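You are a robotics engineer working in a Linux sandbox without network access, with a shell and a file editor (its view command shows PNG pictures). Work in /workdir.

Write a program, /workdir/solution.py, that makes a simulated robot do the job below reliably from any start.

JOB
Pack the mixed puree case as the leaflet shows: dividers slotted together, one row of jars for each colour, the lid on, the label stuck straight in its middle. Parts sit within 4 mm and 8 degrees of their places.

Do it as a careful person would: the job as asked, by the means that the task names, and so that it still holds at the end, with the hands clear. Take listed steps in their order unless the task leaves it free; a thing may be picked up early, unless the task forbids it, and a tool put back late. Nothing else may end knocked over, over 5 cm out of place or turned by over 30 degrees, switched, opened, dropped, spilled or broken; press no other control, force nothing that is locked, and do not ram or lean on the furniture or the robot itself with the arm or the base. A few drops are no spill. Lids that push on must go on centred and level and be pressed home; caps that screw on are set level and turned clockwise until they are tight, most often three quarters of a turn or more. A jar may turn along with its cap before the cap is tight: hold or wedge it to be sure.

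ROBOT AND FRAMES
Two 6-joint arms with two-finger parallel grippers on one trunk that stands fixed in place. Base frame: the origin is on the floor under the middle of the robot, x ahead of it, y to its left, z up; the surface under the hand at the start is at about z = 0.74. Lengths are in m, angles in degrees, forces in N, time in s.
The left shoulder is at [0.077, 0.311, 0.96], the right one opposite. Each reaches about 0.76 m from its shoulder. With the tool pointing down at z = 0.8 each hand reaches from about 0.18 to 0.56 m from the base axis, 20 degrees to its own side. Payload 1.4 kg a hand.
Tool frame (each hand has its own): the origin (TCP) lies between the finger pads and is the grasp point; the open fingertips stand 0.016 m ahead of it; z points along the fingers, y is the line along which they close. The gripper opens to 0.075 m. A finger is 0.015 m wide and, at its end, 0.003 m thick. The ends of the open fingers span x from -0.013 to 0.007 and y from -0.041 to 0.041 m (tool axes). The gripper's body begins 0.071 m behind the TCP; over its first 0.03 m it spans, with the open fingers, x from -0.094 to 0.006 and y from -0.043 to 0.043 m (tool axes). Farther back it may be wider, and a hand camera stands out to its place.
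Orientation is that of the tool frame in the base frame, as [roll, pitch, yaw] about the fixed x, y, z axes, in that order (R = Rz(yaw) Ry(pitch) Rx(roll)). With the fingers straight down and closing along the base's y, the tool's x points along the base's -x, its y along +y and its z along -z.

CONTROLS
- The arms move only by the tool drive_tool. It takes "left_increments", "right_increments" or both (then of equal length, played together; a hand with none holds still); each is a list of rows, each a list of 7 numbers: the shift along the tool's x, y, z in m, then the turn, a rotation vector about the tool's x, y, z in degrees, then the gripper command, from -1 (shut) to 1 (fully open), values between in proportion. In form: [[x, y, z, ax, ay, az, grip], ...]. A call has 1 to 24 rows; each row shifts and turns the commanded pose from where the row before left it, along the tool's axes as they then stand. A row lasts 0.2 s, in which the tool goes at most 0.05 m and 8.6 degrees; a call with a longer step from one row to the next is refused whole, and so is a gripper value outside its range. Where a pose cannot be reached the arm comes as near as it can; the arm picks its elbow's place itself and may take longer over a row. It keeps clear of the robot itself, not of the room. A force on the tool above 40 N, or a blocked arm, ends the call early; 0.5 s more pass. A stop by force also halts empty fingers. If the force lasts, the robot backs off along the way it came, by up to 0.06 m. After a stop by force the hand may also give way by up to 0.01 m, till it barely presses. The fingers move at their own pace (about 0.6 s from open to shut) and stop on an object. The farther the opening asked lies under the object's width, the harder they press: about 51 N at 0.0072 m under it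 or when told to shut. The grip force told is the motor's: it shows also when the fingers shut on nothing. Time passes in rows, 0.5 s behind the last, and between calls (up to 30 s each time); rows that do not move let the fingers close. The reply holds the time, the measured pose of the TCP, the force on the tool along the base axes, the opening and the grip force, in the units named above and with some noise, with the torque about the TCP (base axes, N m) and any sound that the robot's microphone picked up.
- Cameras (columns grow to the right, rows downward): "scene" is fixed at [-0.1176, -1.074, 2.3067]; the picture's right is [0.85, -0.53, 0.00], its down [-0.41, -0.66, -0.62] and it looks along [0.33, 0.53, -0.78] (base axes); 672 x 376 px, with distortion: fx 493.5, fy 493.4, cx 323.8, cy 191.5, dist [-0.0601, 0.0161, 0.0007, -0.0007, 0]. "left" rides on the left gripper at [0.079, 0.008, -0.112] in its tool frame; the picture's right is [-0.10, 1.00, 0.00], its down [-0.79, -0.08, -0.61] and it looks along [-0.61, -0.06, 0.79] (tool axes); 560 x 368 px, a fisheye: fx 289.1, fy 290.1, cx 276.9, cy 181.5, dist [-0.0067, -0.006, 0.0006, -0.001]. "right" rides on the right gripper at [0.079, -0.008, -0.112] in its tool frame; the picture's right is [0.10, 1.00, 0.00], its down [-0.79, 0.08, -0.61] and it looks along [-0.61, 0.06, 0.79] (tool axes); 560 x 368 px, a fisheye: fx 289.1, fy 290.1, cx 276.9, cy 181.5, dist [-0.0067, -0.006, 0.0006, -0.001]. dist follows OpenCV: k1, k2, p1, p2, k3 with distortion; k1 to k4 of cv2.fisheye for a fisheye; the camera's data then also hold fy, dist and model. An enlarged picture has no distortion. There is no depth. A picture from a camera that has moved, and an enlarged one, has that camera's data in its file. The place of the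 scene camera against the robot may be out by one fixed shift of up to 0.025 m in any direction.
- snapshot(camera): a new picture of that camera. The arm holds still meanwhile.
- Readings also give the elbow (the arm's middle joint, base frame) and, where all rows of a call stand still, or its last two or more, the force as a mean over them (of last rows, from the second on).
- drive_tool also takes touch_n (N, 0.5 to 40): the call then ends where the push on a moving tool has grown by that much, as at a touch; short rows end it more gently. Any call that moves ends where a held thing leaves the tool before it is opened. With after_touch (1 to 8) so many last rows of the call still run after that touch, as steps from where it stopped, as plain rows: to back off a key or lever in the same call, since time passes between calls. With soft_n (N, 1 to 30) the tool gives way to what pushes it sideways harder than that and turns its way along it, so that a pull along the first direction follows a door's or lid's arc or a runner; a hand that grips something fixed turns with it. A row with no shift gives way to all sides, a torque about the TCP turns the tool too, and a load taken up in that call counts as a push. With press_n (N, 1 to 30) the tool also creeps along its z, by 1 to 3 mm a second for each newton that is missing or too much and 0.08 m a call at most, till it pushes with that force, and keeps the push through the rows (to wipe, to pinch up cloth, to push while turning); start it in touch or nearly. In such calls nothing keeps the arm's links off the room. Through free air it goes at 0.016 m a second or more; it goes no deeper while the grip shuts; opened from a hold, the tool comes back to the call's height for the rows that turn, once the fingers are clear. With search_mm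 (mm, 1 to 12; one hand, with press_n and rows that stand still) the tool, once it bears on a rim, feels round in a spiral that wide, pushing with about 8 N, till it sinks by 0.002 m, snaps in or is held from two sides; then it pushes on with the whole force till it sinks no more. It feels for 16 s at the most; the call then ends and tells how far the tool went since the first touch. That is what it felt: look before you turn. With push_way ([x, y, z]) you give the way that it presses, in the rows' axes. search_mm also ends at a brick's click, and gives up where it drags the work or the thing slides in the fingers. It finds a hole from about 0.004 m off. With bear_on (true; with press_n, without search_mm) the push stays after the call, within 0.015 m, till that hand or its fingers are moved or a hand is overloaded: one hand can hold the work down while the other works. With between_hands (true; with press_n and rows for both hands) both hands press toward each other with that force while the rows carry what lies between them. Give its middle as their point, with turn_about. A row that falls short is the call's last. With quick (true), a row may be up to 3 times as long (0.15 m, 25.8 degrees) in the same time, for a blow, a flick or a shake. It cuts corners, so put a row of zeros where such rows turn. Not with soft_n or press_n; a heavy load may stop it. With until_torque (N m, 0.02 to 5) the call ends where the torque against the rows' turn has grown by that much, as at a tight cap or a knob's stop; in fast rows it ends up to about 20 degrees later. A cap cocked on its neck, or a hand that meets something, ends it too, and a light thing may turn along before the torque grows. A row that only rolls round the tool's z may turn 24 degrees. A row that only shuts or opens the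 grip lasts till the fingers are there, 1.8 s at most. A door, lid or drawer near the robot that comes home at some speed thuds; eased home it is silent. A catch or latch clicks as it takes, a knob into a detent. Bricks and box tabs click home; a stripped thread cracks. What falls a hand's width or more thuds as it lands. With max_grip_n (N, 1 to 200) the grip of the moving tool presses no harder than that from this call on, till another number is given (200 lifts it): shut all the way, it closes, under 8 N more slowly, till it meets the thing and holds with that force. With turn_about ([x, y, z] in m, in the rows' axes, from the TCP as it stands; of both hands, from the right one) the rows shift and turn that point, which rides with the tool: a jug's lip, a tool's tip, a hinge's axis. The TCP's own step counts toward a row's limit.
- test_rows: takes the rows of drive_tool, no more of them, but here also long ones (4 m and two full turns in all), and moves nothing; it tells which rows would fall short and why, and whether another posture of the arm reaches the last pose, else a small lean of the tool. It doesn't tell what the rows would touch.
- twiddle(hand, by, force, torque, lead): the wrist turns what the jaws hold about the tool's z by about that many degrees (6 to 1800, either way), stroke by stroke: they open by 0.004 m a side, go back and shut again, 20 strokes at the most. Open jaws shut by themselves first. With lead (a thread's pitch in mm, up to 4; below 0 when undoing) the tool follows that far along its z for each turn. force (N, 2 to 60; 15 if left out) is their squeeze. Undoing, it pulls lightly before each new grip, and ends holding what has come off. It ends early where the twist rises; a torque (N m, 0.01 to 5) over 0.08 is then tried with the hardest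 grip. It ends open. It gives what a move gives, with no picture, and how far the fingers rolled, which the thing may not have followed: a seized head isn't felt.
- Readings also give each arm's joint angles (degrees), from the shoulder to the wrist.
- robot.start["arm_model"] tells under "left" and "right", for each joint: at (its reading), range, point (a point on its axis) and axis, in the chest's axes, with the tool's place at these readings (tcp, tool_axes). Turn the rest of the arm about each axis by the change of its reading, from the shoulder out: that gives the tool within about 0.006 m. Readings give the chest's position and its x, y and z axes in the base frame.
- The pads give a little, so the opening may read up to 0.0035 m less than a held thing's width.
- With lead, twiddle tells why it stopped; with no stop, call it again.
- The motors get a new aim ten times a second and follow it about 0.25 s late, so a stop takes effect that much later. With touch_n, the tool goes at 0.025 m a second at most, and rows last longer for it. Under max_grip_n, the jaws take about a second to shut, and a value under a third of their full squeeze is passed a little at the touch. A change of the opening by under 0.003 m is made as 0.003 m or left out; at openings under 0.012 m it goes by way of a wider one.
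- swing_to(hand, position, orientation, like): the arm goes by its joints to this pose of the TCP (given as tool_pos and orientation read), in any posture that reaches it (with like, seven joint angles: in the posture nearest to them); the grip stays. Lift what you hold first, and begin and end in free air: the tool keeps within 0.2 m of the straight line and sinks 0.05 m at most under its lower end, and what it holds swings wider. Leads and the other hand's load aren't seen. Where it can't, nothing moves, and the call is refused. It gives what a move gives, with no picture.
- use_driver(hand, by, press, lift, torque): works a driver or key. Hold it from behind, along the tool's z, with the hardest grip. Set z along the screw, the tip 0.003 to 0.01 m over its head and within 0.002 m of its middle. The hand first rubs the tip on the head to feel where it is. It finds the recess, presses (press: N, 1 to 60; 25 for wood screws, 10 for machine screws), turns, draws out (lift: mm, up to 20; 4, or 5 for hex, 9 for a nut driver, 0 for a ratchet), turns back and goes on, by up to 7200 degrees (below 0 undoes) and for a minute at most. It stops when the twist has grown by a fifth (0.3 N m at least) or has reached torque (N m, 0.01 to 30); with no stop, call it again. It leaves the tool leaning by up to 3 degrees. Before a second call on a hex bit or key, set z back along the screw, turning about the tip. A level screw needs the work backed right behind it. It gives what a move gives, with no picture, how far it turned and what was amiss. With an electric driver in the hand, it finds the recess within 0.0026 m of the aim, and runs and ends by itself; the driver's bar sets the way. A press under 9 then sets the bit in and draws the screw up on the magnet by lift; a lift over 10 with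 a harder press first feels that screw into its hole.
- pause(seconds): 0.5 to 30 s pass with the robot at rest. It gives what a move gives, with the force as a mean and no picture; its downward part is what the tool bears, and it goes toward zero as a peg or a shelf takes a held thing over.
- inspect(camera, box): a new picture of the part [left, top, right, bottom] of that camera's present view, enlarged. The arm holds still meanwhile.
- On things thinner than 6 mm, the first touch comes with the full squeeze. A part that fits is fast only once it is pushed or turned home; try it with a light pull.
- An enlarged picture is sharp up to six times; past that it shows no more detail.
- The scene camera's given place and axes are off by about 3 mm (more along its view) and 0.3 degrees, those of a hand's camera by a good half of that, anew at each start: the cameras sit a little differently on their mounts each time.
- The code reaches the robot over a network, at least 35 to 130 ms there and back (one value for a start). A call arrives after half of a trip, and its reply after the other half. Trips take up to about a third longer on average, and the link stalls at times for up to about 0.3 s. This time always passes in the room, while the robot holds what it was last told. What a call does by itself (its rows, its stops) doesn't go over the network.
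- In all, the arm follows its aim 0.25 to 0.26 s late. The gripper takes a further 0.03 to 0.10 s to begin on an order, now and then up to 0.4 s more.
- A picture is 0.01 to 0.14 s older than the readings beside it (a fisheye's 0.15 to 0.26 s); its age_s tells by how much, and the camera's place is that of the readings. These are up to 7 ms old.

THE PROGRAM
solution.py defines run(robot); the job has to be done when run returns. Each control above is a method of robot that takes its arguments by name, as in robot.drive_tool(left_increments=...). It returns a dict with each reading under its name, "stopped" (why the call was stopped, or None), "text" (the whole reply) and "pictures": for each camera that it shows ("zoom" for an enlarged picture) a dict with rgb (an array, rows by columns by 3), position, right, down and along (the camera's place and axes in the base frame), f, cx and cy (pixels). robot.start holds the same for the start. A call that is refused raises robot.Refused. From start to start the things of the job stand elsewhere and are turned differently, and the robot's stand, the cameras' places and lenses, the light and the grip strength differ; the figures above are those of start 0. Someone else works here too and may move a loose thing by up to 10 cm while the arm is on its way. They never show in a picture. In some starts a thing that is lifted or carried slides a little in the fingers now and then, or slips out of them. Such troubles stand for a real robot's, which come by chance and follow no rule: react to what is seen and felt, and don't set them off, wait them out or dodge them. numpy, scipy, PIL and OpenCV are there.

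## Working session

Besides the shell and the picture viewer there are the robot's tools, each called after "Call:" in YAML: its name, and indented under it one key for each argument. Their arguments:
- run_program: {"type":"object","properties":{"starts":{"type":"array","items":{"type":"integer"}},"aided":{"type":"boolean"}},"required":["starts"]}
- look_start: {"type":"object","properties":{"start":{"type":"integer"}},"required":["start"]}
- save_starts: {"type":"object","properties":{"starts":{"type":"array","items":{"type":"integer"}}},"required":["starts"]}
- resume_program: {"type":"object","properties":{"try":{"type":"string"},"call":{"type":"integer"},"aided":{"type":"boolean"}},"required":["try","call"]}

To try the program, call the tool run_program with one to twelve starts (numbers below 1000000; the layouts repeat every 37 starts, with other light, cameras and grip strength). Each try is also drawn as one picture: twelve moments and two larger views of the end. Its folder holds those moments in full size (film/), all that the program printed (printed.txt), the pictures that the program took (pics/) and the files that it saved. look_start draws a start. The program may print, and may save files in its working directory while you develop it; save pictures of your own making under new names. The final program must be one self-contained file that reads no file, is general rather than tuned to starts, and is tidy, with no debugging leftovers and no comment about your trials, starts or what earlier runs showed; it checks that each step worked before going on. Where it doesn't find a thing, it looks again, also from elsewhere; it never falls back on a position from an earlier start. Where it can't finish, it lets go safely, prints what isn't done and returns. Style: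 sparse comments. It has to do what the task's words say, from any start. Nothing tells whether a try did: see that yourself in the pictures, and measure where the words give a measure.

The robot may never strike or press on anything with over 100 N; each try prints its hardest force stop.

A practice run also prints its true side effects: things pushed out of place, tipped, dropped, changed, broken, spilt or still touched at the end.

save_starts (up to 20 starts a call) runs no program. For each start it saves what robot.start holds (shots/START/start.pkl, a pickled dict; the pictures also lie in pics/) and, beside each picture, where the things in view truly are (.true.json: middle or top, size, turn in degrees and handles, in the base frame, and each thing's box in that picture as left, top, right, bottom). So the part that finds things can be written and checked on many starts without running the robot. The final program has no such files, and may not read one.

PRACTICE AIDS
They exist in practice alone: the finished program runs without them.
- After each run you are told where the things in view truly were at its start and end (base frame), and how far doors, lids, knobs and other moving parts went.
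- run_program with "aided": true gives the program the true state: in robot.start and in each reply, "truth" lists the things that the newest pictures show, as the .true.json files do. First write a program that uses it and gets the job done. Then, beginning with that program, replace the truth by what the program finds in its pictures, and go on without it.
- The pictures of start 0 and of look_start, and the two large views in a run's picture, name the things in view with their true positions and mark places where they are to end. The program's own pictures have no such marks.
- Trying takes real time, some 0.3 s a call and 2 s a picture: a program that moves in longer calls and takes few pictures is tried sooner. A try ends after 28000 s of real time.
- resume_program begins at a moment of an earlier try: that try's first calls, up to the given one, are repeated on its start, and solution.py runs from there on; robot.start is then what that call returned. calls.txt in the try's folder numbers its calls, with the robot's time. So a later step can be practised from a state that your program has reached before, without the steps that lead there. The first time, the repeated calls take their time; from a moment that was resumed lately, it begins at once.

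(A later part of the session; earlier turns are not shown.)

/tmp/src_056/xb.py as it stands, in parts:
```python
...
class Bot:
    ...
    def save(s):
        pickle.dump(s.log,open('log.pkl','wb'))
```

Call:
run_program:
  starts: [205,171,138,139,140,141,142,143,144,145,146,173]

```text
start 205: the program ran to its end; ended at 1745 s after 1083 calls; force stops 1, the hardest at 40 N; side effects: none; picture: runs/089_start205/film.png
truly, at the start (base frame, m): puree case middle [0.482, -0.04, 0.777], turned -101.0 degrees; long divider strip middle [0.423, -0.306, 0.772], turned -102.0 degrees; long divider strip middle [0.452, -0.312, 0.772], turned -102.0 degrees; short divider strip middle [0.482, -0.318, 0.773], turned -102.0 degrees; short divider strip middle [0.511, -0.324, 0.773], turned -102.0 degrees; short divider strip middle [0.54, -0.33, 0.773], turned -102.0 degrees; puree jar middle [0.545, 0.521, 0.774], turned 83.0 degrees; puree jar middle [0.71, 0.104, 0.774], turned 57.0 degrees; puree jar middle [0.466, 0.515, 0.774], turned 91.0 degrees; puree jar middle [0.721, -0.01, 0.774], turned -9.0 degrees; puree jar middle [0.392, 0.433, 0.774], turned -84.0 degrees; puree jar middle [0.515, 0.185, 0.774], turned 70.0 degrees; puree jar middle [0.668, 0.488, 0.774], turned -85.0 degrees; puree jar middle [0.421, 0.165, 0.774], turned -159.0 degrees; puree jar middle [0.572, 0.396, 0.774], turned -75.0 degrees; puree jar middle [0.511, 0.298, 0.774], turned 89.0 degrees
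truly, at the end (base frame, m): puree case middle [0.468, -0.016, 0.777], turned -100.0 degrees; case lid middle [0.468, -0.015, 0.804], turned -100.0 degrees; case label middle [0.474, 0.01, 0.818], turned -126.0 degrees; strip holder middle [0.482, -0.318, 0.752], turned -102.0 degrees; nozzle cap middle [0.432, 0.715, 0.749], turned -95.0 degrees; nozzle cap middle [0.502, 0.675, 0.749], turned -55.0 degrees
Not done: label. Gave up because the label is not seen in the hand.

start 171: the program ran to its end; ended at 1565 s after 1051 calls; force stops 0; side effects: none; picture: runs/089_start171/film.png
truly, at the start (base frame, m): puree case middle [0.453, -0.083, 0.777], turned -90.0 degrees; long divider strip middle [0.297, -0.407, 0.772], turned -88.0 degrees; long divider strip middle [0.327, -0.406, 0.772], turned -88.0 degrees; short divider strip middle [0.357, -0.405, 0.773], turned -88.0 degrees; short divider strip middle [0.387, -0.405, 0.773], turned -88.0 degrees; short divider strip middle [0.417, -0.404, 0.773], turned -88.0 degrees; puree jar middle [0.327, 0.496, 0.774], turned -159.0 degrees; puree jar middle [0.407, 0.212, 0.774], turned -109.0 degrees; puree jar middle [0.41, 0.112, 0.774], turned -111.0 degrees; puree jar middle [0.591, 0.035, 0.774], turned 3.0 degrees; puree jar middle [0.33, 0.403, 0.774], turned 48.0 degrees; puree jar middle [0.503, 0.458, 0.774], turned -91.0 degrees; puree jar middle [0.426, 0.311, 0.774], turned -95.0 degrees; puree jar middle [0.315, 0.121, 0.774], turned 59.0 degrees; puree jar middle [0.544, 0.108, 0.774], turned -103.0 degrees; puree jar middle [0.322, 0.242, 0.774], turned -38.0 degrees
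truly, at the end (base frame, m): puree case middle [0.329, -0.113, 0.777], turned -115.0 degrees; case lid middle [0.331, -0.113, 0.804], turned 65.0 degrees; case label middle [0.33, -0.114, 0.818], turned -115.0 degrees; strip holder middle [0.357, -0.406, 0.752], turned -88.0 degrees; nozzle cap middle [0.402, 0.625, 0.749], turned -55.0 degrees; nozzle cap middle [0.332, 0.665, 0.749], turned -95.0 degrees; label feeder middle [0.555, 0.348, 0.777], turned -93.0 degrees; nozzle cap middle [0.402, 0.71, 0.749], turned -75.0 degrees; lid rest middle [0.58, -0.393, 0.767], turned -78.0 degrees; nozzle cap middle [0.332, 0.75, 0.749], turned -115.0 degrees

start 138: the program ran to its end; ended at 1733 s after 1063 calls; force stops 0; side effects: none; picture: runs/089_start138/film.png
truly, at the start (base frame, m): puree case middle [0.453, -0.101, 0.777], turned -94.0 degrees; long divider strip middle [0.278, -0.322, 0.772], turned -93.0 degrees; long divider strip middle [0.308, -0.324, 0.772], turned -93.0 degrees; short divider strip middle [0.338, -0.326, 0.773], turned -93.0 degrees; short divider strip middle [0.368, -0.328, 0.773], turned -93.0 degrees; short divider strip middle [0.398, -0.329, 0.773], turned -93.0 degrees; puree jar middle [0.519, 0.45, 0.774], turned -60.0 degrees; puree jar middle [0.547, 0.189, 0.774], turned -168.0 degrees; puree jar middle [0.381, 0.18, 0.774], turned 24.0 degrees; puree jar middle [0.605, -0.116, 0.774], turned 26.0 degrees; puree jar middle [0.28, 0.166, 0.774], turned 168.0 degrees; puree jar middle [0.583, 0.1, 0.774], turned 113.0 degrees; puree jar middle [0.42, 0.459, 0.774], turned -46.0 degrees; puree jar middle [0.478, 0.11, 0.774], turned 73.0 degrees; puree jar middle [0.543, 0.305, 0.774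], turned 172.0 degrees; puree jar middle [0.308, 0.267, 0.774], turned -40.0 degrees
truly, at the end (base frame, m): puree case middle [0.452, -0.097, 0.777], turned -94.0 degrees; case lid middle [0.454, -0.098, 0.804], turned -94.0 degrees; case label middle [0.454, -0.096, 0.818], turned -93.0 degrees; strip holder middle [0.341, -0.326, 0.752], turned -94.0 degrees; nozzle cap middle [0.402, 0.625, 0.749], turned -55.0 degrees; nozzle cap middle [0.332, 0.665, 0.749], turned -95.0 degrees; nozzle cap middle [0.402, 0.71, 0.749], turned -75.0 degrees; nozzle cap middle [0.332, 0.75, 0.749], turned -115.0 degrees; lid rest middle [0.603, -0.377, 0.767], turned -91.0 degrees

start 139: the program ran to its end; ended at 1586 s after 999 calls; force stops 0; side effects: none; picture: runs/089_start139/film.png
truly, at the start (base frame, m): puree case middle [0.407, -0.043, 0.777], turned -92.0 degrees; long divider strip middle [0.237, -0.331, 0.772], turned -89.0 degrees; long divider strip middle [0.267, -0.33, 0.772], turned -89.0 degrees; short divider strip middle [0.297, -0.329, 0.773], turned -89.0 degrees; short divider strip middle [0.327, -0.329, 0.773], turned -89.0 degrees; short divider strip middle [0.357, -0.328, 0.773], turned -89.0 degrees; puree jar middle [0.447, 0.441, 0.774], turned 19.0 degrees; puree jar middle [0.352, 0.432, 0.774], turned -169.0 degrees; puree jar middle [0.272, 0.226, 0.774], turned -10.0 degrees; puree jar middle [0.301, 0.151, 0.774], turned -5.0 degrees; puree jar middle [0.252, 0.48, 0.774], turned -68.0 degrees; puree jar middle [0.549, -0.017, 0.774], turned 103.0 degrees; puree jar middle [0.407, 0.324, 0.774], turned 154.0 degrees; puree jar middle [0.214, 0.09, 0.774], turned 142.0 degrees; puree jar middle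 [0.557, 0.135, 0.774], turned 128.0 degrees; puree jar middle [0.324, 0.355, 0.774], turned 164.0 degrees
truly, at the end (base frame, m): puree case middle [0.405, -0.046, 0.777], turned -92.0 degrees; case lid middle [0.407, -0.044, 0.804], turned -93.0 degrees; case label middle [0.407, -0.045, 0.818], turned -93.0 degrees; strip holder middle [0.301, -0.329, 0.752], turned -89.0 degrees; nozzle cap middle [0.352, 0.675, 0.749], turned -55.0 degrees; lid rest middle [0.534, -0.342, 0.767], turned -98.0 degrees; nozzle cap middle [0.282, 0.715, 0.749], turned -95.0 degrees; label feeder middle [0.59, 0.372, 0.777], turned -102.0 degrees; nozzle cap middle [0.352, 0.76, 0.749], turned -75.0 degrees; nozzle cap middle [0.282, 0.8, 0.749], turned -115.0 degrees

start 140: the program ran to its end; ended at 1682 s after 1097 calls; force stops 0; side effects: none; picture: runs/089_start140/film.png
truly, at the start (base frame, m): puree case middle [0.457, -0.068, 0.777], turned -95.0 degrees; long divider strip middle [0.294, -0.341, 0.772], turned -97.0 degrees; long divider strip middle [0.323, -0.344, 0.772], turned -97.0 degrees; short divider strip middle [0.353, -0.348, 0.773], turned -97.0 degrees; short divider strip middle [0.383, -0.352, 0.773], turned -97.0 degrees; short divider strip middle [0.413, -0.355, 0.773], turned -97.0 degrees; puree jar middle [0.416, 0.361, 0.774], turned 107.0 degrees; puree jar middle [0.43, 0.273, 0.774], turned -137.0 degrees; puree jar middle [0.301, 0.176, 0.774], turned -68.0 degrees; puree jar middle [0.302, -0.04, 0.774], turned 133.0 degrees; puree jar middle [0.317, 0.39, 0.774], turned 132.0 degrees; puree jar middle [0.611, 0.116, 0.774], turned -118.0 degrees; puree jar middle [0.528, 0.413, 0.774], turned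 114.0 degrees; puree jar middle [0.303, 0.057, 0.774], turned -55.0 degrees; puree jar middle [0.619, 0.439, 0.774], turned -19.0 degrees; puree jar middle [0.331, 0.3, 0.774], turned -54.0 degrees
truly, at the end (base frame, m): puree case middle [0.462, -0.067, 0.777], turned -87.0 degrees; case lid middle [0.462, -0.068, 0.804], turned -87.0 degrees; case label middle [0.461, -0.069, 0.818], turned -87.0 degrees; strip holder middle [0.356, -0.348, 0.752], turned -96.0 degrees; nozzle cap middle [0.402, 0.625, 0.749], turned -55.0 degrees; nozzle cap middle [0.332, 0.665, 0.749], turned -95.0 degrees; lid rest middle [0.548, -0.349, 0.767], turned -93.0 degrees; nozzle cap middle [0.402, 0.71, 0.749], turned -75.0 degrees; nozzle cap middle [0.332, 0.75, 0.749], turned -115.0 degrees

start 141: the program ran to its end; ended at 1642 s after 1097 calls; force stops 0; side effects: none; picture: runs/089_start141/film.png
truly, at the start (base frame, m): puree case middle [0.379, -0.027, 0.777], turned -89.0 degrees; long divider strip middle [0.277, -0.284, 0.772], turned -89.0 degrees; long divider strip middle [0.307, -0.284, 0.772], turned -89.0 degrees; short divider strip middle [0.337, -0.283, 0.773], turned -89.0 degrees; short divider strip middle [0.367, -0.283, 0.773], turned -89.0 degrees; short divider strip middle [0.397, -0.283, 0.773], turned -89.0 degrees; puree jar middle [0.427, 0.417, 0.774], turned 31.0 degrees; puree jar middle [0.42, 0.194, 0.774], turned -62.0 degrees; puree jar middle [0.566, 0.152, 0.774], turned 119.0 degrees; puree jar middle [0.25, 0.231, 0.774], turned 91.0 degrees; puree jar middle [0.348, 0.384, 0.774], turned -89.0 degrees; puree jar middle [0.556, 0.49, 0.774], turned -78.0 degrees; puree jar middle [0.324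, 0.152, 0.774], turned 72.0 degrees; puree jar middle [0.549, 0.04, 0.774], turned 157.0 degrees; puree jar middle [0.363, 0.294, 0.774], turned -163.0 degrees; puree jar middle [0.263, 0.324, 0.774], turned -23.0 degrees
truly, at the end (base frame, m): puree case middle [0.481, -0.031, 0.777], turned -91.0 degrees; case lid middle [0.483, -0.03, 0.804], turned -91.0 degrees; case label middle [0.482, -0.029, 0.818], turned -91.0 degrees; strip holder middle [0.341, -0.283, 0.752], turned -90.0 degrees; nozzle cap middle [0.352, 0.675, 0.749], turned -55.0 degrees; lid rest middle [0.534, -0.345, 0.767], turned -87.0 degrees; label feeder middle [0.606, 0.356, 0.777], turned -95.0 degrees; nozzle cap middle [0.352, 0.76, 0.749], turned -75.0 degrees

start 142: the program ran to its end; ended at 1673 s after 1065 calls; force stops 0; side effects: none; picture: runs/089_start142/film.png
truly, at the start (base frame, m): puree case middle [0.616, -0.096, 0.777], turned -172.0 degrees; long divider strip middle [0.402, -0.399, 0.772], turned -89.0 degrees; long divider strip middle [0.432, -0.399, 0.772], turned -89.0 degrees; short divider strip middle [0.462, -0.398, 0.773], turned -89.0 degrees; short divider strip middle [0.492, -0.398, 0.773], turned -89.0 degrees; short divider strip middle [0.522, -0.397, 0.773], turned -89.0 degrees; puree jar middle [0.484, 0.404, 0.774], turned -85.0 degrees; puree jar middle [0.531, 0.284, 0.774], turned -70.0 degrees; puree jar middle [0.411, -0.181, 0.774], turned 144.0 degrees; puree jar middle [0.515, 0.1, 0.774], turned 165.0 degrees; puree jar middle [0.381, 0.487, 0.774], turned -169.0 degrees; puree jar middle [0.692, 0.15, 0.774], turned 170.0 degrees; puree jar middle [0.42, 0.324, 0.774], turned 118.0 degrees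; puree jar middle [0.508, 0.179, 0.774], turned 103.0 degrees; puree jar middle [0.629, 0.337, 0.774], turned 82.0 degrees; puree jar middle [0.422, 0.181, 0.774], turned 156.0 degrees
truly, at the end (base frame, m): puree case middle [0.47, -0.068, 0.777], turned 171.0 degrees; case lid middle [0.472, -0.066, 0.804], turned -9.0 degrees; case label middle [0.472, -0.067, 0.818], turned 171.0 degrees; strip holder middle [0.462, -0.398, 0.752], turned -89.0 degrees; nozzle cap middle [0.432, 0.665, 0.749], turned -95.0 degrees; nozzle cap middle [0.502, 0.625, 0.749], turned -55.0 degrees; nozzle cap middle [0.432, 0.75, 0.749], turned -115.0 degrees; nozzle cap middle [0.502, 0.71, 0.749], turned -75.0 degrees; lid rest middle [0.651, -0.365, 0.767], turned -93.0 degrees

start 143: the program ran to its end; ended at 1555 s after 1053 calls; force stops 0; side effects: none; picture: runs/089_start143/film.png
truly, at the start (base frame, m): puree case middle [0.448, 0.007, 0.777], turned 3.0 degrees; long divider strip middle [0.364, -0.254, 0.772], turned -89.0 degrees; long divider strip middle [0.394, -0.253, 0.772], turned -89.0 degrees; short divider strip middle [0.424, -0.252, 0.773], turned -89.0 degrees; short divider strip middle [0.454, -0.252, 0.773], turned -89.0 degrees; short divider strip middle [0.484, -0.251, 0.773], turned -89.0 degrees; puree jar middle [0.373, 0.572, 0.774], turned 176.0 degrees; puree jar middle [0.679, 0.087, 0.774], turned -120.0 degrees; puree jar middle [0.69, 0.22, 0.774], turned 113.0 degrees; puree jar middle [0.517, 0.566, 0.774], turned 71.0 degrees; puree jar middle [0.402, 0.375, 0.774], turned 131.0 degrees; puree jar middle [0.524, 0.219, 0.774], turned 54.0 degrees; puree jar middle [0.564, 0.392, 0.774],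 turned -92.0 degrees; puree jar middle [0.338, 0.207, 0.774], turned -56.0 degrees; puree jar middle [0.45, 0.463, 0.774], turned 148.0 degrees; puree jar middle [0.429, 0.209, 0.774], turned 83.0 degrees
truly, at the end (base frame, m): puree case middle [0.45, 0.01, 0.777], turned 4.0 degrees; case lid middle [0.451, 0.011, 0.804], turned 4.0 degrees; case label middle [0.452, 0.011, 0.818], turned -174.0 degrees; strip holder middle [0.427, -0.253, 0.752], turned -89.0 degrees; nozzle cap middle [0.452, 0.725, 0.749], turned -55.0 degrees; nozzle cap middle [0.382, 0.765, 0.749], turned -95.0 degrees; lid rest middle [0.622, -0.299, 0.767], turned -88.0 degrees

start 144: the program ran to its end; ended at 1686 s after 1114 calls; force stops 0; side effects: none; picture: runs/089_start144/film.png
truly, at the start (base frame, m): puree case middle [0.401, -0.135, 0.777], turned -83.0 degrees; long divider strip middle [0.246, -0.442, 0.772], turned -91.0 degrees; long divider strip middle [0.276, -0.442, 0.772], turned -91.0 degrees; short divider strip middle [0.306, -0.443, 0.773], turned -91.0 degrees; short divider strip middle [0.336, -0.443, 0.773], turned -91.0 degrees; short divider strip middle [0.366, -0.443, 0.773], turned -91.0 degrees; puree jar middle [0.469, 0.359, 0.774], turned -32.0 degrees; puree jar middle [0.446, 0.227, 0.774], turned 108.0 degrees; puree jar middle [0.252, 0.128, 0.774], turned 97.0 degrees; puree jar middle [0.578, -0.135, 0.774], turned 180.0 degrees; puree jar middle [0.267, 0.392, 0.774], turned 96.0 degrees; puree jar middle [0.46, 0.1, 0.774], turned -168.0 degrees; puree jar middle [0.578, -0.06, 0.774], turned -91.0 degrees; puree jar middle [0.227, -0.058, 0.774], turned -34.0 degrees; puree jar middle [0.353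, 0.403, 0.774], turned 42.0 degrees; puree jar middle [0.257, 0.298, 0.774], turned 118.0 degrees
truly, at the end (base frame, m): puree case middle [0.405, -0.137, 0.777], turned -84.0 degrees; case lid middle [0.406, -0.136, 0.804], turned -84.0 degrees; case label middle [0.407, -0.137, 0.818], turned -84.0 degrees; strip holder middle [0.31, -0.443, 0.752], turned -91.0 degrees; nozzle cap middle [0.352, 0.575, 0.749], turned -55.0 degrees; nozzle cap middle [0.282, 0.615, 0.749], turned -95.0 degrees; lid rest middle [0.512, -0.441, 0.767], turned -96.0 degrees; nozzle cap middle [0.352, 0.66, 0.749], turned -75.0 degrees; nozzle cap middle [0.282, 0.7, 0.749], turned -115.0 degrees

start 145: the program ran to its end; ended at 1823 s after 1204 calls; force stops 0; side effects: none; picture: runs/089_start145/film.png
truly, at the start (base frame, m): puree case middle [0.441, 0.003, 0.777], turned 177.0 degrees; long divider strip middle [0.277, -0.296, 0.772], turned -90.0 degrees; long divider strip middle [0.307, -0.296, 0.772], turned -90.0 degrees; short divider strip middle [0.337, -0.296, 0.773], turned -90.0 degrees; short divider strip middle [0.367, -0.296, 0.773], turned -90.0 degrees; short divider strip middle [0.397, -0.296, 0.773], turned -90.0 degrees; puree jar middle [0.605, 0.501, 0.774], turned 133.0 degrees; puree jar middle [0.507, 0.273, 0.774], turned 16.0 degrees; puree jar middle [0.389, 0.291, 0.774], turned 42.0 degrees; puree jar middle [0.645, 0.123, 0.774], turned 164.0 degrees; puree jar middle [0.403, 0.383, 0.774], turned 155.0 degrees; puree jar middle [0.473, 0.155, 0.774], turned -64.0 degrees; puree jar middle [0.475, 0.47, 0.774], turned 108.0 degrees; puree jar middle [0.311, 0.154, 0.774], turned -157.0 degrees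; puree jar middle [0.591, 0.2, 0.774], turned -95.0 degrees; puree jar middle [0.38, 0.478, 0.774], turned 147.0 degrees
truly, at the end (base frame, m): puree case middle [0.449, 0.0, 0.777], turned 177.0 degrees; case lid middle [0.451, 0.001, 0.804], turned -3.0 degrees; case label middle [0.451, 0.0, 0.818], turned 178.0 degrees; strip holder middle [0.339, -0.296, 0.752], turned -90.0 degrees; nozzle cap middle [0.402, 0.675, 0.749], turned -55.0 degrees; lid rest middle [0.547, -0.371, 0.767], turned -88.0 degrees; nozzle cap middle [0.332, 0.715, 0.749], turned -95.0 degrees; nozzle cap middle [0.402, 0.76, 0.749], turned -75.0 degrees; nozzle cap middle [0.332, 0.8, 0.749], turned -115.0 degrees

start 146: the program ran to its end; ended at 1532 s after 1065 calls; force stops 0; side effects: none; picture: runs/089_start146/film.png
truly, at the start (base frame, m): puree case middle [0.458, -0.009, 0.777], turned -180.0 degrees; long divider strip middle [0.288, -0.249, 0.772], turned -90.0 degrees; long divider strip middle [0.318, -0.249, 0.772], turned -90.0 degrees; short divider strip middle [0.348, -0.249, 0.773], turned -90.0 degrees; short divider strip middle [0.378, -0.249, 0.773], turned -90.0 degrees; short divider strip middle [0.408, -0.249, 0.773], turned -90.0 degrees; puree jar middle [0.606, 0.535, 0.774], turned 22.0 degrees; puree jar middle [0.352, 0.568, 0.774], turned 37.0 degrees; puree jar middle [0.313, 0.218, 0.774], turned 142.0 degrees; puree jar middle [0.364, 0.132, 0.774], turned 180.0 degrees; puree jar middle [0.317, 0.459, 0.774], turned -73.0 degrees; puree jar middle [0.442, 0.181, 0.774], turned -64.0 degrees; puree jar middle [0.408, 0.435, 0.774], turned -52.0 degrees; puree jar middle [0.511, 0.285, 0.774], turned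 6.0 degrees; puree jar middle [0.601, 0.301, 0.774], turned 178.0 degrees; puree jar middle [0.318, 0.367, 0.774], turned -39.0 degrees
truly, at the end (base frame, m): puree case middle [0.447, -0.009, 0.777], turned 179.0 degrees; case lid middle [0.449, -0.008, 0.804], turned -1.0 degrees; case label middle [0.448, -0.008, 0.818], turned -180.0 degrees; strip holder middle [0.349, -0.249, 0.752], turned -90.0 degrees; nozzle cap middle [0.402, 0.725, 0.749], turned -55.0 degrees; nozzle cap middle [0.332, 0.765, 0.749], turned -95.0 degrees; lid rest middle [0.552, -0.253, 0.767], turned -91.0 degrees

start 173: the program ran to its end; ended at 1706 s after 1099 calls; force stops 0; side effects: none; picture: runs/089_start173/film.png
truly, at the start (base frame, m): puree case middle [0.612, -0.109, 0.777], turned 6.0 degrees; long divider strip middle [0.385, -0.437, 0.772], turned -82.0 degrees; long divider strip middle [0.415, -0.433, 0.772], turned -82.0 degrees; short divider strip middle [0.444, -0.429, 0.773], turned -82.0 degrees; short divider strip middle [0.474, -0.425, 0.773], turned -82.0 degrees; short divider strip middle [0.504, -0.42, 0.773], turned -82.0 degrees; puree jar middle [0.403, 0.368, 0.774], turned -7.0 degrees; puree jar middle [0.486, 0.05, 0.774], turned -84.0 degrees; puree jar middle [0.477, 0.248, 0.774], turned -79.0 degrees; puree jar middle [0.629, 0.107, 0.774], turned 36.0 degrees; puree jar middle [0.483, 0.324, 0.774], turned 85.0 degrees; puree jar middle [0.403, -0.029, 0.774], turned -44.0 degrees; puree jar middle [0.739, 0.34, 0.774], turned 169.0 degrees; puree jar middle [0.49, -0.257, 0.774], turned -78.0 degrees; puree jar middle [0.575, 0.318, 0.774], turned 151.0 degrees; puree jar middle [0.57, 0.451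, 0.774], turned 1.0 degrees
truly, at the end (base frame, m): puree case middle [0.467, -0.107, 0.777], turned -11.0 degrees; case lid middle [0.469, -0.105, 0.804], turned -11.0 degrees; case label middle [0.469, -0.105, 0.818], turned 170.0 degrees; strip holder middle [0.444, -0.429, 0.752], turned -82.0 degrees; nozzle cap middle [0.432, 0.615, 0.749], turned -95.0 degrees; nozzle cap middle [0.502, 0.575, 0.749], turned -55.0 degrees; nozzle cap middle [0.432, 0.7, 0.749], turned -115.0 degrees; nozzle cap middle [0.502, 0.66, 0.749], turned -75.0 degrees
```

```bash
cd /workdir; cat src/label.py; tail -135 runs/089_start205/calls.txt | awk '{printf "%s:%s ", $1, substr($4,1,4)}'; echo; ls runs/089_start205/pics | grep png | sort -n | tail -32 | tr '\n' ' '
```

```text
LABEL_JAWS, FLAP, OVER_LABEL = .024, -.0127, (.24, 0, 12)
PINNED, DRAWN_BACK = D(11), np.array([0, .0025, 0])
ON_FINGER = np.diag([.003, .003, .002, .1, .1, .1]) ** 2
ON_LID = np.diag([.005, .004, .0003, .15, .01, .04]) ** 2
LAID = np.diag([.005, .005, .001, .03, .03, .08]) ** 2


def on_label(side, turn, roll, dip=0., twist=0.):
    """The hand's pose on a near corner of the label; the twist starts the peel."""
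    return pose([side * .028, -.025, 0], ry(-side * twist) @ rx(-dip) @ pinch(np.pi / 2 + turn, 0, roll)) @ inv(TIP)


def laying(grip, dip, slope, height=0.):
    """The hand's pose over the label's place, with the flap at a dip and the rest sloping down to the far edge."""
    run = Label.B - FLAP
    return pose([0, Label.B - run * np.cos(slope), height + run * np.sin(slope)], rx(-dip)) @ pose([0, -FLAP, 0]) @ grip


def undrooped(in_hand):
    """The hand's pose on the held label's flap, and the angle by which the rest droops."""
    up = np.array([0, np.sign(in_hand[1, 2]), 0])
    along = in_hand[:3, 0] * [1, 0, 1] / np.hypot(in_hand[0, 0], in_hand[2, 0])
    grip = pose([0, FLAP, 0]) @ inv(pose(apply(in_hand, [0, FLAP, 0]), np.c_[along, np.cross(up, along), up]))
    return grip, -np.arcsin((grip @ in_hand)[2, 1])


class Labelling(Closing):
    """Peels the label off by a corner and rolls it onto the lid."""

    def label_path(self, place, grip, dip):
        """The hand's poses: high over the lid, far edge down, laid up to the flap, drawn away."""
        poses = [place @ laying(grip, dip, slope, height) for slope, height in ((dip, .022), (dip, 0), (0, .001))]
        return poses + [backed(poses[-1], .03, .008)]

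    def label_plans(self, top):
        """The ways to bring the label to a lid that lies at top: cost, pinch, turn on the lid and dip there."""
        arm, W = self.left, self.where(self.label)
        room, lid = self.room(arm, [self.label], True), Room([(top, Lid.solids[0])], [], [])
        for side, turn, roll in product((-1, 1), D(range(-8, 41, 8)), D([90, -90])):
            grip = side, side * turn, roll
            T = W @ on_label(*grip, D(25), D(9))
            poses = [backed(T, .035), T, raised(T, .05), W @ on_label(*grip, D(25), D(18))]
            if not (self.reaches(arm, poses[3]) and all(self.allows(arm, room, P, LABEL_JAWS, .002) for P in poses[:3])):
                continue
            for F, dip in product((pose(), HALF_TURN), D([29, 36, 43])):
                path = self.label_path(top @ F, on_label(*grip), dip)
                space = min(arm.solve(P)[1] for P in poses + path)
                if (space > self.margin and self.fits(arm, lid, raised(path[2], .004), .008, .002)
                        and all(self.allows(arm, BODY, P, .012, self.margin / 12) for P in path[2:])):
                    for cost, _ in self.viewpoints(self.right, top[:3, 3], *OVER_LABEL, path[::2]):
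                        yield .1 / space + abs(turn - D(8)) + 3 * dip + cost / 5, grip, F, dip
                        break

    def peel(self, W, grip):
        """Lift the pinched corner in small steps; whether the label came along."""
        arm = self.left
        for twist in D([9, 18]):
            for height in (.006, .012, .018, .025, .032, .04):
                T = raised(W @ on_label(*grip, D(25), twist), height)
                arm.line(T, .003)
                LOG('peel', height, arm.miss(T, TIP[:3, 3])[0] * 1e3)
                if arm.miss(T, TIP[:3, 3])[0][2] > .017:
                    break
            else:
                return True
        return False

    def fetch_label(self):
        arm = self.left
        self.park(self.right)
        arm.fingers(.075)
        self.cal.loosen('label', .004, .03)
        self.circle(arm, self.label, [(-25, 35, .18), (20, 42, .18)])
        plans = list(self.label_plans(self.where(self.lid))) or list(self.tight().label_plans(self.where(self.lid)))
        if not plans:
            raise Trouble('there is no way to take the label to the lid')
        grip, self.label_turn, self.label_dip = self.choose(plans)
        LOG('note', 'label plan', self.where(self.label), grip[0], np.degrees([*grip[1:], self.label_dip]))
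        G = raised(on_label(*grip, D(25), D(9)), -.002)
        arm.fingers(LABEL_JAWS)
        self.travel(arm, backed(self.where(self.label) @ G, .045, .03))
        self.cal.loosen('label', .001, .005, .001)
        W = self.last_look(arm, self.label, .62)
        arm.line(backed(W @ G, .03), .008)
        arm.settle(backed(W @ G, .03), .002)
        arm.line(W @ G, .004)
        arm.settle(W @ G, .0015, TIP[:3, 3])
        arm.fingers(0, 50, 4)
        if not self.peel(W, grip):
            arm.line(W @ G, .004)
            arm.fingers(LABEL_JAWS, rows=3)
            arm.line(backed(W @ G, .035), .006)
            raise Trouble('the label does not come off its feeder')
        arm.held, arm.in_hand = self.label, inv(on_label(*grip))
        self.standing.remove(self.label)
        arm.came = [backed(W @ G, .035), W @ G, raised(W @ G, .06)]
        arm.line(arm.came[-1], .006)

    def sight_label(self, shot, M, spreads, pivot, part):
        """Fit the label beyond y = part, likely at M from its place, by some spreads about a pivot; None if it isn't seen."""
        T, cov = self.cal.expect(shot, 'lid')
        lid = fit_thing(shot, self.lid, T, 4 * cov)
        if not lid or lid['share'] < .5:
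            raise Trouble('the lid is not where it was')
        place = lid['T'] @ self.label_turn
        fits = [fit_thing(shot, Label(part), place @ M, seen_from(pose(-pivot), spread)) for spread in spreads]
        fit = max(filter(None, fits), key=lambda fit: fit['count'], default=None)
        LOG('sight', lid, fit, *([inv(place) @ fit['T'] @ pose([0, Label.B, 0])] if fit else []))
        return inv(place) @ fit['T'] if fit and fit['share'] > (.72 if part > 0 else .6) else None

    def lay_label(self):
        """Set the far edge down and lower the rest nearly onto the lid, until the label is seen in its place."""
        arm, eye, dip = self.left, self.right, self.label_dip

        def ahead():
            return self.label_path(self.where(self.lid) @ self.label_turn, inv(arm.in_hand), dip)
        LOG('state', self)
        self.travel(arm, ahead()[0])
        if not self.stand_by(eye, self.lid, (0, 0, 0), OVER_LABEL, lambda: ahead()[::2]):
            raise Trouble('there is nowhere to watch the label from')
        arm.line(ahead()[0], .008)
        place, far = self.where(self.lid) @ self.label_turn, np.array([0, Label.B, 0])
        for height, part, scales in ((.009, -Label.B, (1, 2, 4)), (.004, FLAP, [.09]), (0, FLAP, [.09])):
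            M = self.sight_label(self.picture(eye), inv(place) @ arm.tool() @ arm.in_hand,
                                 [scale * ON_FINGER for scale in scales], inv(arm.in_hand)[:3, 3], part)
            if M is not None:
                arm.in_hand = inv(arm.tool()) @ place @ M
            elif part != FLAP:
                arm.held = None
                raise Trouble('the label is not seen in the hand')
            grip, droop = undrooped(arm.in_hand)
            T = place @ laying(grip, dip, dip + droop, height)
            arm.line(T, .003)
            arm.settle(T, .0007, apply(arm.in_hand, far))
            LOG('hover', np.degrees(droop), arm.miss(T, apply(arm.in_hand, far))[0] @ place[:3, :3] * 1e3)
        fix = off = np.zeros(3)
        for k, slope in enumerate([.8 * (dip + droop), .55 * (dip + droop)] + [PINNED] * 10):
            T = place @ pose(fix) @ laying(grip, dip, slope, .001)
            arm.line(T, .002)
            arm.settle(T, .0007, TIP[:3, 3], 4)
            M = self.sight_label(self.picture(eye), pose(far, rx(-slope / 2)) @ pose(-far), [ON_LID], far, -FLAP)
            miss = arm.miss(T, TIP[:3, 3])[0] @ place[:3, :3]
            LOG('lay', np.degrees(slope), fix * 1e3, miss * 1e3)
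            if M is not None:
                off = (apply(M, far) - rz(yaw_of(M)) @ (far + DRAWN_BACK)) * [1, 1, 0]
                if slope == PINNED and np.linalg.norm(off) < .0004 + .00015 * k and abs(miss[2]) < .0005 * k:
                    break
                fix = np.clip(fix - .8 * (off + miss) * [1, 1, 0], -.007, .007)
        else:
            if self.troubles < 3:
                raise Trouble('the label does not come to its place')
        if miss[2] < -.005:
            raise Trouble('the label does not get down to the lid')
        flat = place @ pose(fix - miss * [1, 1, 0]) @ laying(grip, dip, 0, .001)
        self.release_label(apply(place, [0, .026, 0]), shifted(arm.tool(), place[:3, :3] @ -off), flat)

    def release_label(self, P, laid, flat):
        """The other hand pins the label at P once the arm is back from creeping; then the fingers draw from under it."""
        arm, pin = self.left, self.right
        arm.held = None
        down = self.poise(pin, [P], .016, self.room(pin, [self.lid, self.case, *self.packed], coming=[flat]))
        LOG('crept', arm.miss(laid, TIP[:3, 3])[0] * 1e3)
        arm.settle(laid, .0007, TIP[:3, 3], 8)
        LOG('settled', arm.miss(laid, TIP[:3, 3])[0] * 1e3)
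        pin.line(down, .003, 3)
        LOG('pinned', arm.miss(laid, TIP[:3, 3])[0] * 1e3)
        arm.line(flat, .002)
        self.let_go(arm, .012)
        arm.line(backed(arm.tool(), .03, .008), .003)
        pin.line(raised(pin.tool(), .03), .004)
        self.park(pin)
        self.withdraw(arm)

    def inspect_label(self):
        """The label's pose from its place; None if it isn't seen there."""
        eye = self.right
        eye.fingers(.075)
        self.park(self.left)
        for turn in (0, 35, -35):
            shot, = self.circle(eye, self.lid, [(turn, 15, .24)])
            M = self.sight_label(shot, pose(), [LAID, 4 * LAID], np.zeros(3), -Label.B)
            if M is not None:
                LOG('laid', M)
                return M
        return None

    def find_label(self):
        """A label that isn't on the lid is still on its feeder, or clings to the fingers."""
        arm = self.left
        self.park(self.right)
        if not self.spot(self.label, [self.look(arm, self.where(self.label)[:3, 3], .28, 0, 30)]):
            arm.fingers(0, 50, 4)
            arm.held = self.label

    def stick_label(self):
        if self.label in self.standing:
            self.fetch_label()
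        if self.left.held:
            self.lay_label()
        if self.inspect_label() is None:
            self.find_label()
            raise Trouble('the label is not seen on the lid')
        L = self.where(self.lid)
        spots = sorted(product(np.linspace(-.03, .03, 4), repeat=2), key=lambda p: np.hypot(*p))
        self.press(apply(L, [[x, y, 0] for x, y in spots]), .008)
        M = self.inspect_label()
        if M is None or np.linalg.norm((self.where(self.lid) - L)[:3, 3]) > .008:
            raise Trouble('the label has moved under the pressing')
        self.stuck = True
        shift, turn = np.hypot(*M[:2, 3]), abs(np.degrees(yaw_of(M)))
        if shift > .004 or turn > 8:
            print(f'Not done: the label is stuck {shift * 1000:.0f} mm and {turn:.0f} degrees from its place.')
949:driv 950:snap 951:driv 952:snap 953:driv 954:driv 955:driv 956:snap 957:driv 958:driv 959:driv 960:driv 961:driv 962:driv 963:driv 964:driv 965:driv 966:driv 967:driv 968:driv 969:driv 970:driv 971:snap 972:driv 973:snap 974:driv 975:driv 976:driv 977:driv 978:driv 979:driv 980:driv 981:snap 982:driv 983:driv 984:snap 985:driv 986:driv 987:driv 988:driv 989:driv 990:driv 991:driv 992:driv 993:driv 994:snap 995:driv 996:driv 997:driv 998:driv 999:driv 1000:snap 1001:driv 1002:driv 1003:driv 1004:driv 1005:driv 1006:snap 1007:driv 1008:driv 1009:driv 1010:snap 1011:driv 1012:driv 1013:driv 1014:driv 1015:driv 1016:driv 1017:driv 1018:swin 1019:driv 1020:driv 1021:driv 1022:snap 1023:driv 1024:snap 1025:driv 1026:snap 1027:driv 1028:driv 1029:snap 1030:driv 1031:driv 1032:driv 1033:driv 1034:driv 1035:driv 1036:snap 1037:driv 1038:snap 1039:driv 1040:driv 1041:driv 1042:driv 1043:snap 1044:driv 1045:snap 1046:driv 1047:snap 1048:driv 1049:driv 1050:snap 1051:driv 1052:driv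 1053:driv 1054:driv 1055:driv 1056:driv 1057:snap 1058:driv 1059:snap 1060:driv 1061:driv 1062:driv 1063:driv 1064:driv 1065:snap 1066:driv 1067:snap 1068:driv 1069:snap 1070:driv 1071:driv 1072:snap 1073:driv 1074:driv 1075:driv 1076:driv 1077:driv 1078:driv 1079:snap 1080:driv 1081:snap 1082:driv 1083:driv 
987_right.png 997_right.png 1007_right.png 1011_left.png 1013_left.png 1018_left.png 1033_right.png 1035_right.png 1043_right.png 1046_right.png 1056_right.png 1062_right.png 1068_right.png 1073_right.png 1085_right.png 1087_right.png 1089_right.png 1092_left.png 1099_right.png 1101_right.png 1107_right.png 1109_right.png 1111_right.png 1114_left.png 1121_right.png 1123_right.png 1129_right.png 1131_right.png 1133_right.png 1136_left.png 1144_right.png 1146_right.png 
```

View /workdir/runs/089_start205/film.png

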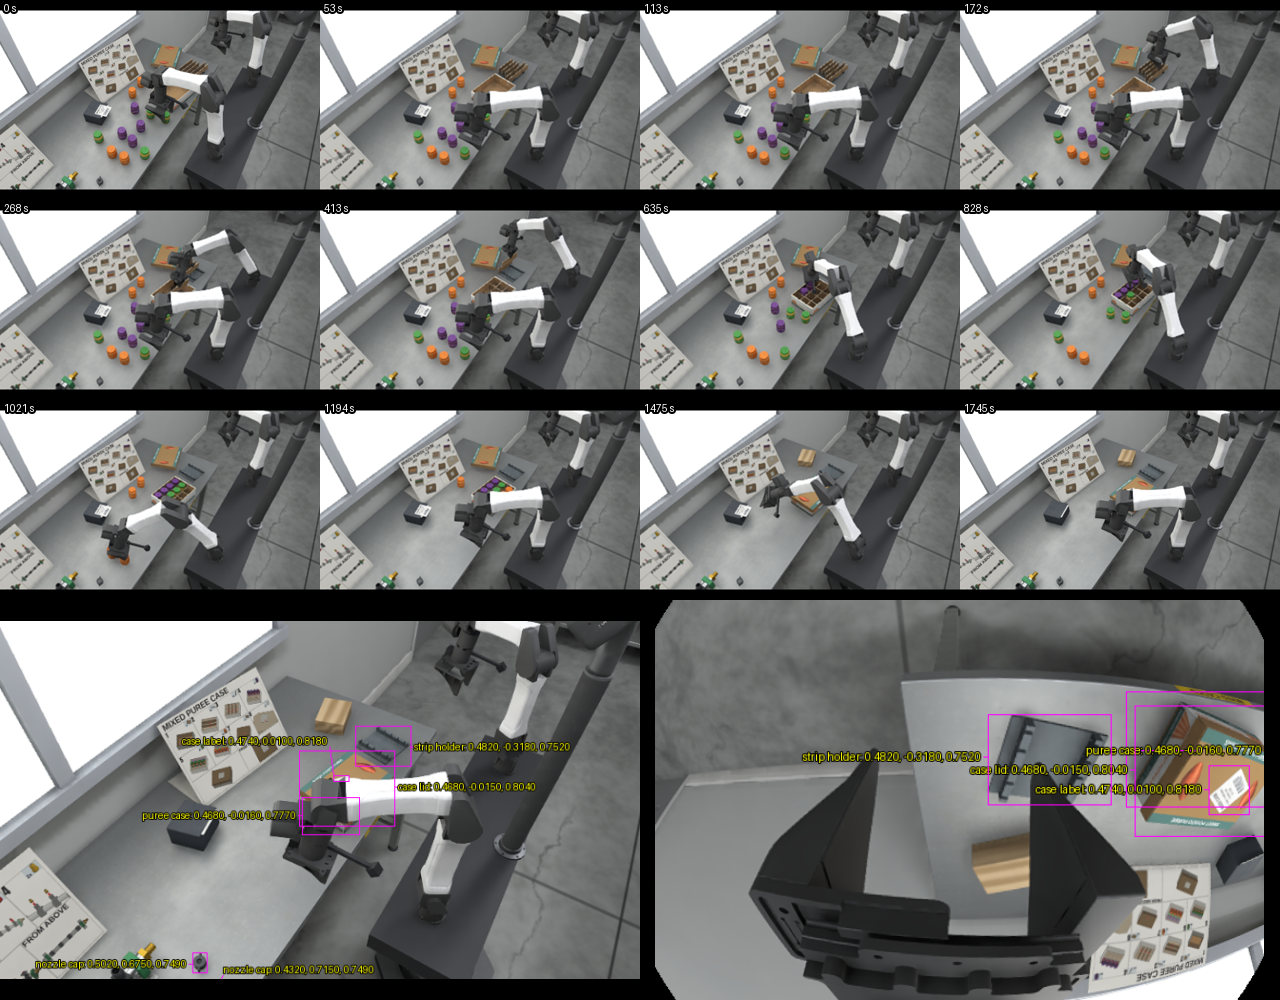

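```bash
cd /workdir; python - <<'E'
from PIL import Image,ImageDraw
n=['1018_left','1033_right','1035_right','1043_right','1046_right','1056_right','1062_right','1068_right','1073_right','1085_right','1092_left','1101_right']
W=Image.new('RGB',(560*3,368*4))
for i,k in enumerate(n):
    im=Image.open(f'runs/089_start205/pics/{k}.png').convert('RGB');ImageDraw.Draw(im).text((8,8),k,fill=(255,255,0),font_size=22);W.paste(im,(i%3*560,i//3*368))
W.save('/tmp/m.png')
E
sed -n '/^97[0-9] /p;/^9[89][0-9] /p;/^10[012][0-9] /p' runs/089_start205/calls.txt | awk '{printf "%s:%s%s ", $1, $2, substr($4,1,1)}'; cat runs/089_start205/printed.txt
```

```text
970:1514.9d 971:1515.0s 972:1516.1d 973:1516.2s 974:1517.7d 975:1518.8d 976:1519.8d 977:1520.9d 978:1521.9d 979:1522.9d 980:1524.0d 981:1524.1s 982:1525.8d 983:1526.8d 984:1526.9s 985:1528.2d 986:1529.2d 987:1530.3d 988:1531.3d 989:1533.2d 990:1534.2d 991:1535.2d 992:1536.3d 993:1537.3d 994:1537.5s 995:1539.3d 996:1540.4d 997:1541.4d 998:1542.5d 999:1543.5d 1000:1543.6s 1001:1545.7d 1002:1546.7d 1003:1547.8d 1004:1548.8d 1005:1549.8d 1006:1550.0s 1007:1551.0d 1008:1552.1d 1009:1553.2d 1010:1553.3s 1011:1558.8d 1012:1561.2d 1013:1562.8d 1014:1564.7d 1015:1570.2d 1016:1573.2d 1017:1575.0d 1018:1575.9s 1019:1580.8d 1020:1582.2d 1021:1587.0d 1022:1587.2s 1023:1590.1d 1024:1590.2s 1025:1594.5d 1026:1594.7s 1027:1599.6d 1028:1603.7d 1029:1603.8s Not done: label. Gave up because the label is not seen in the hand.
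```

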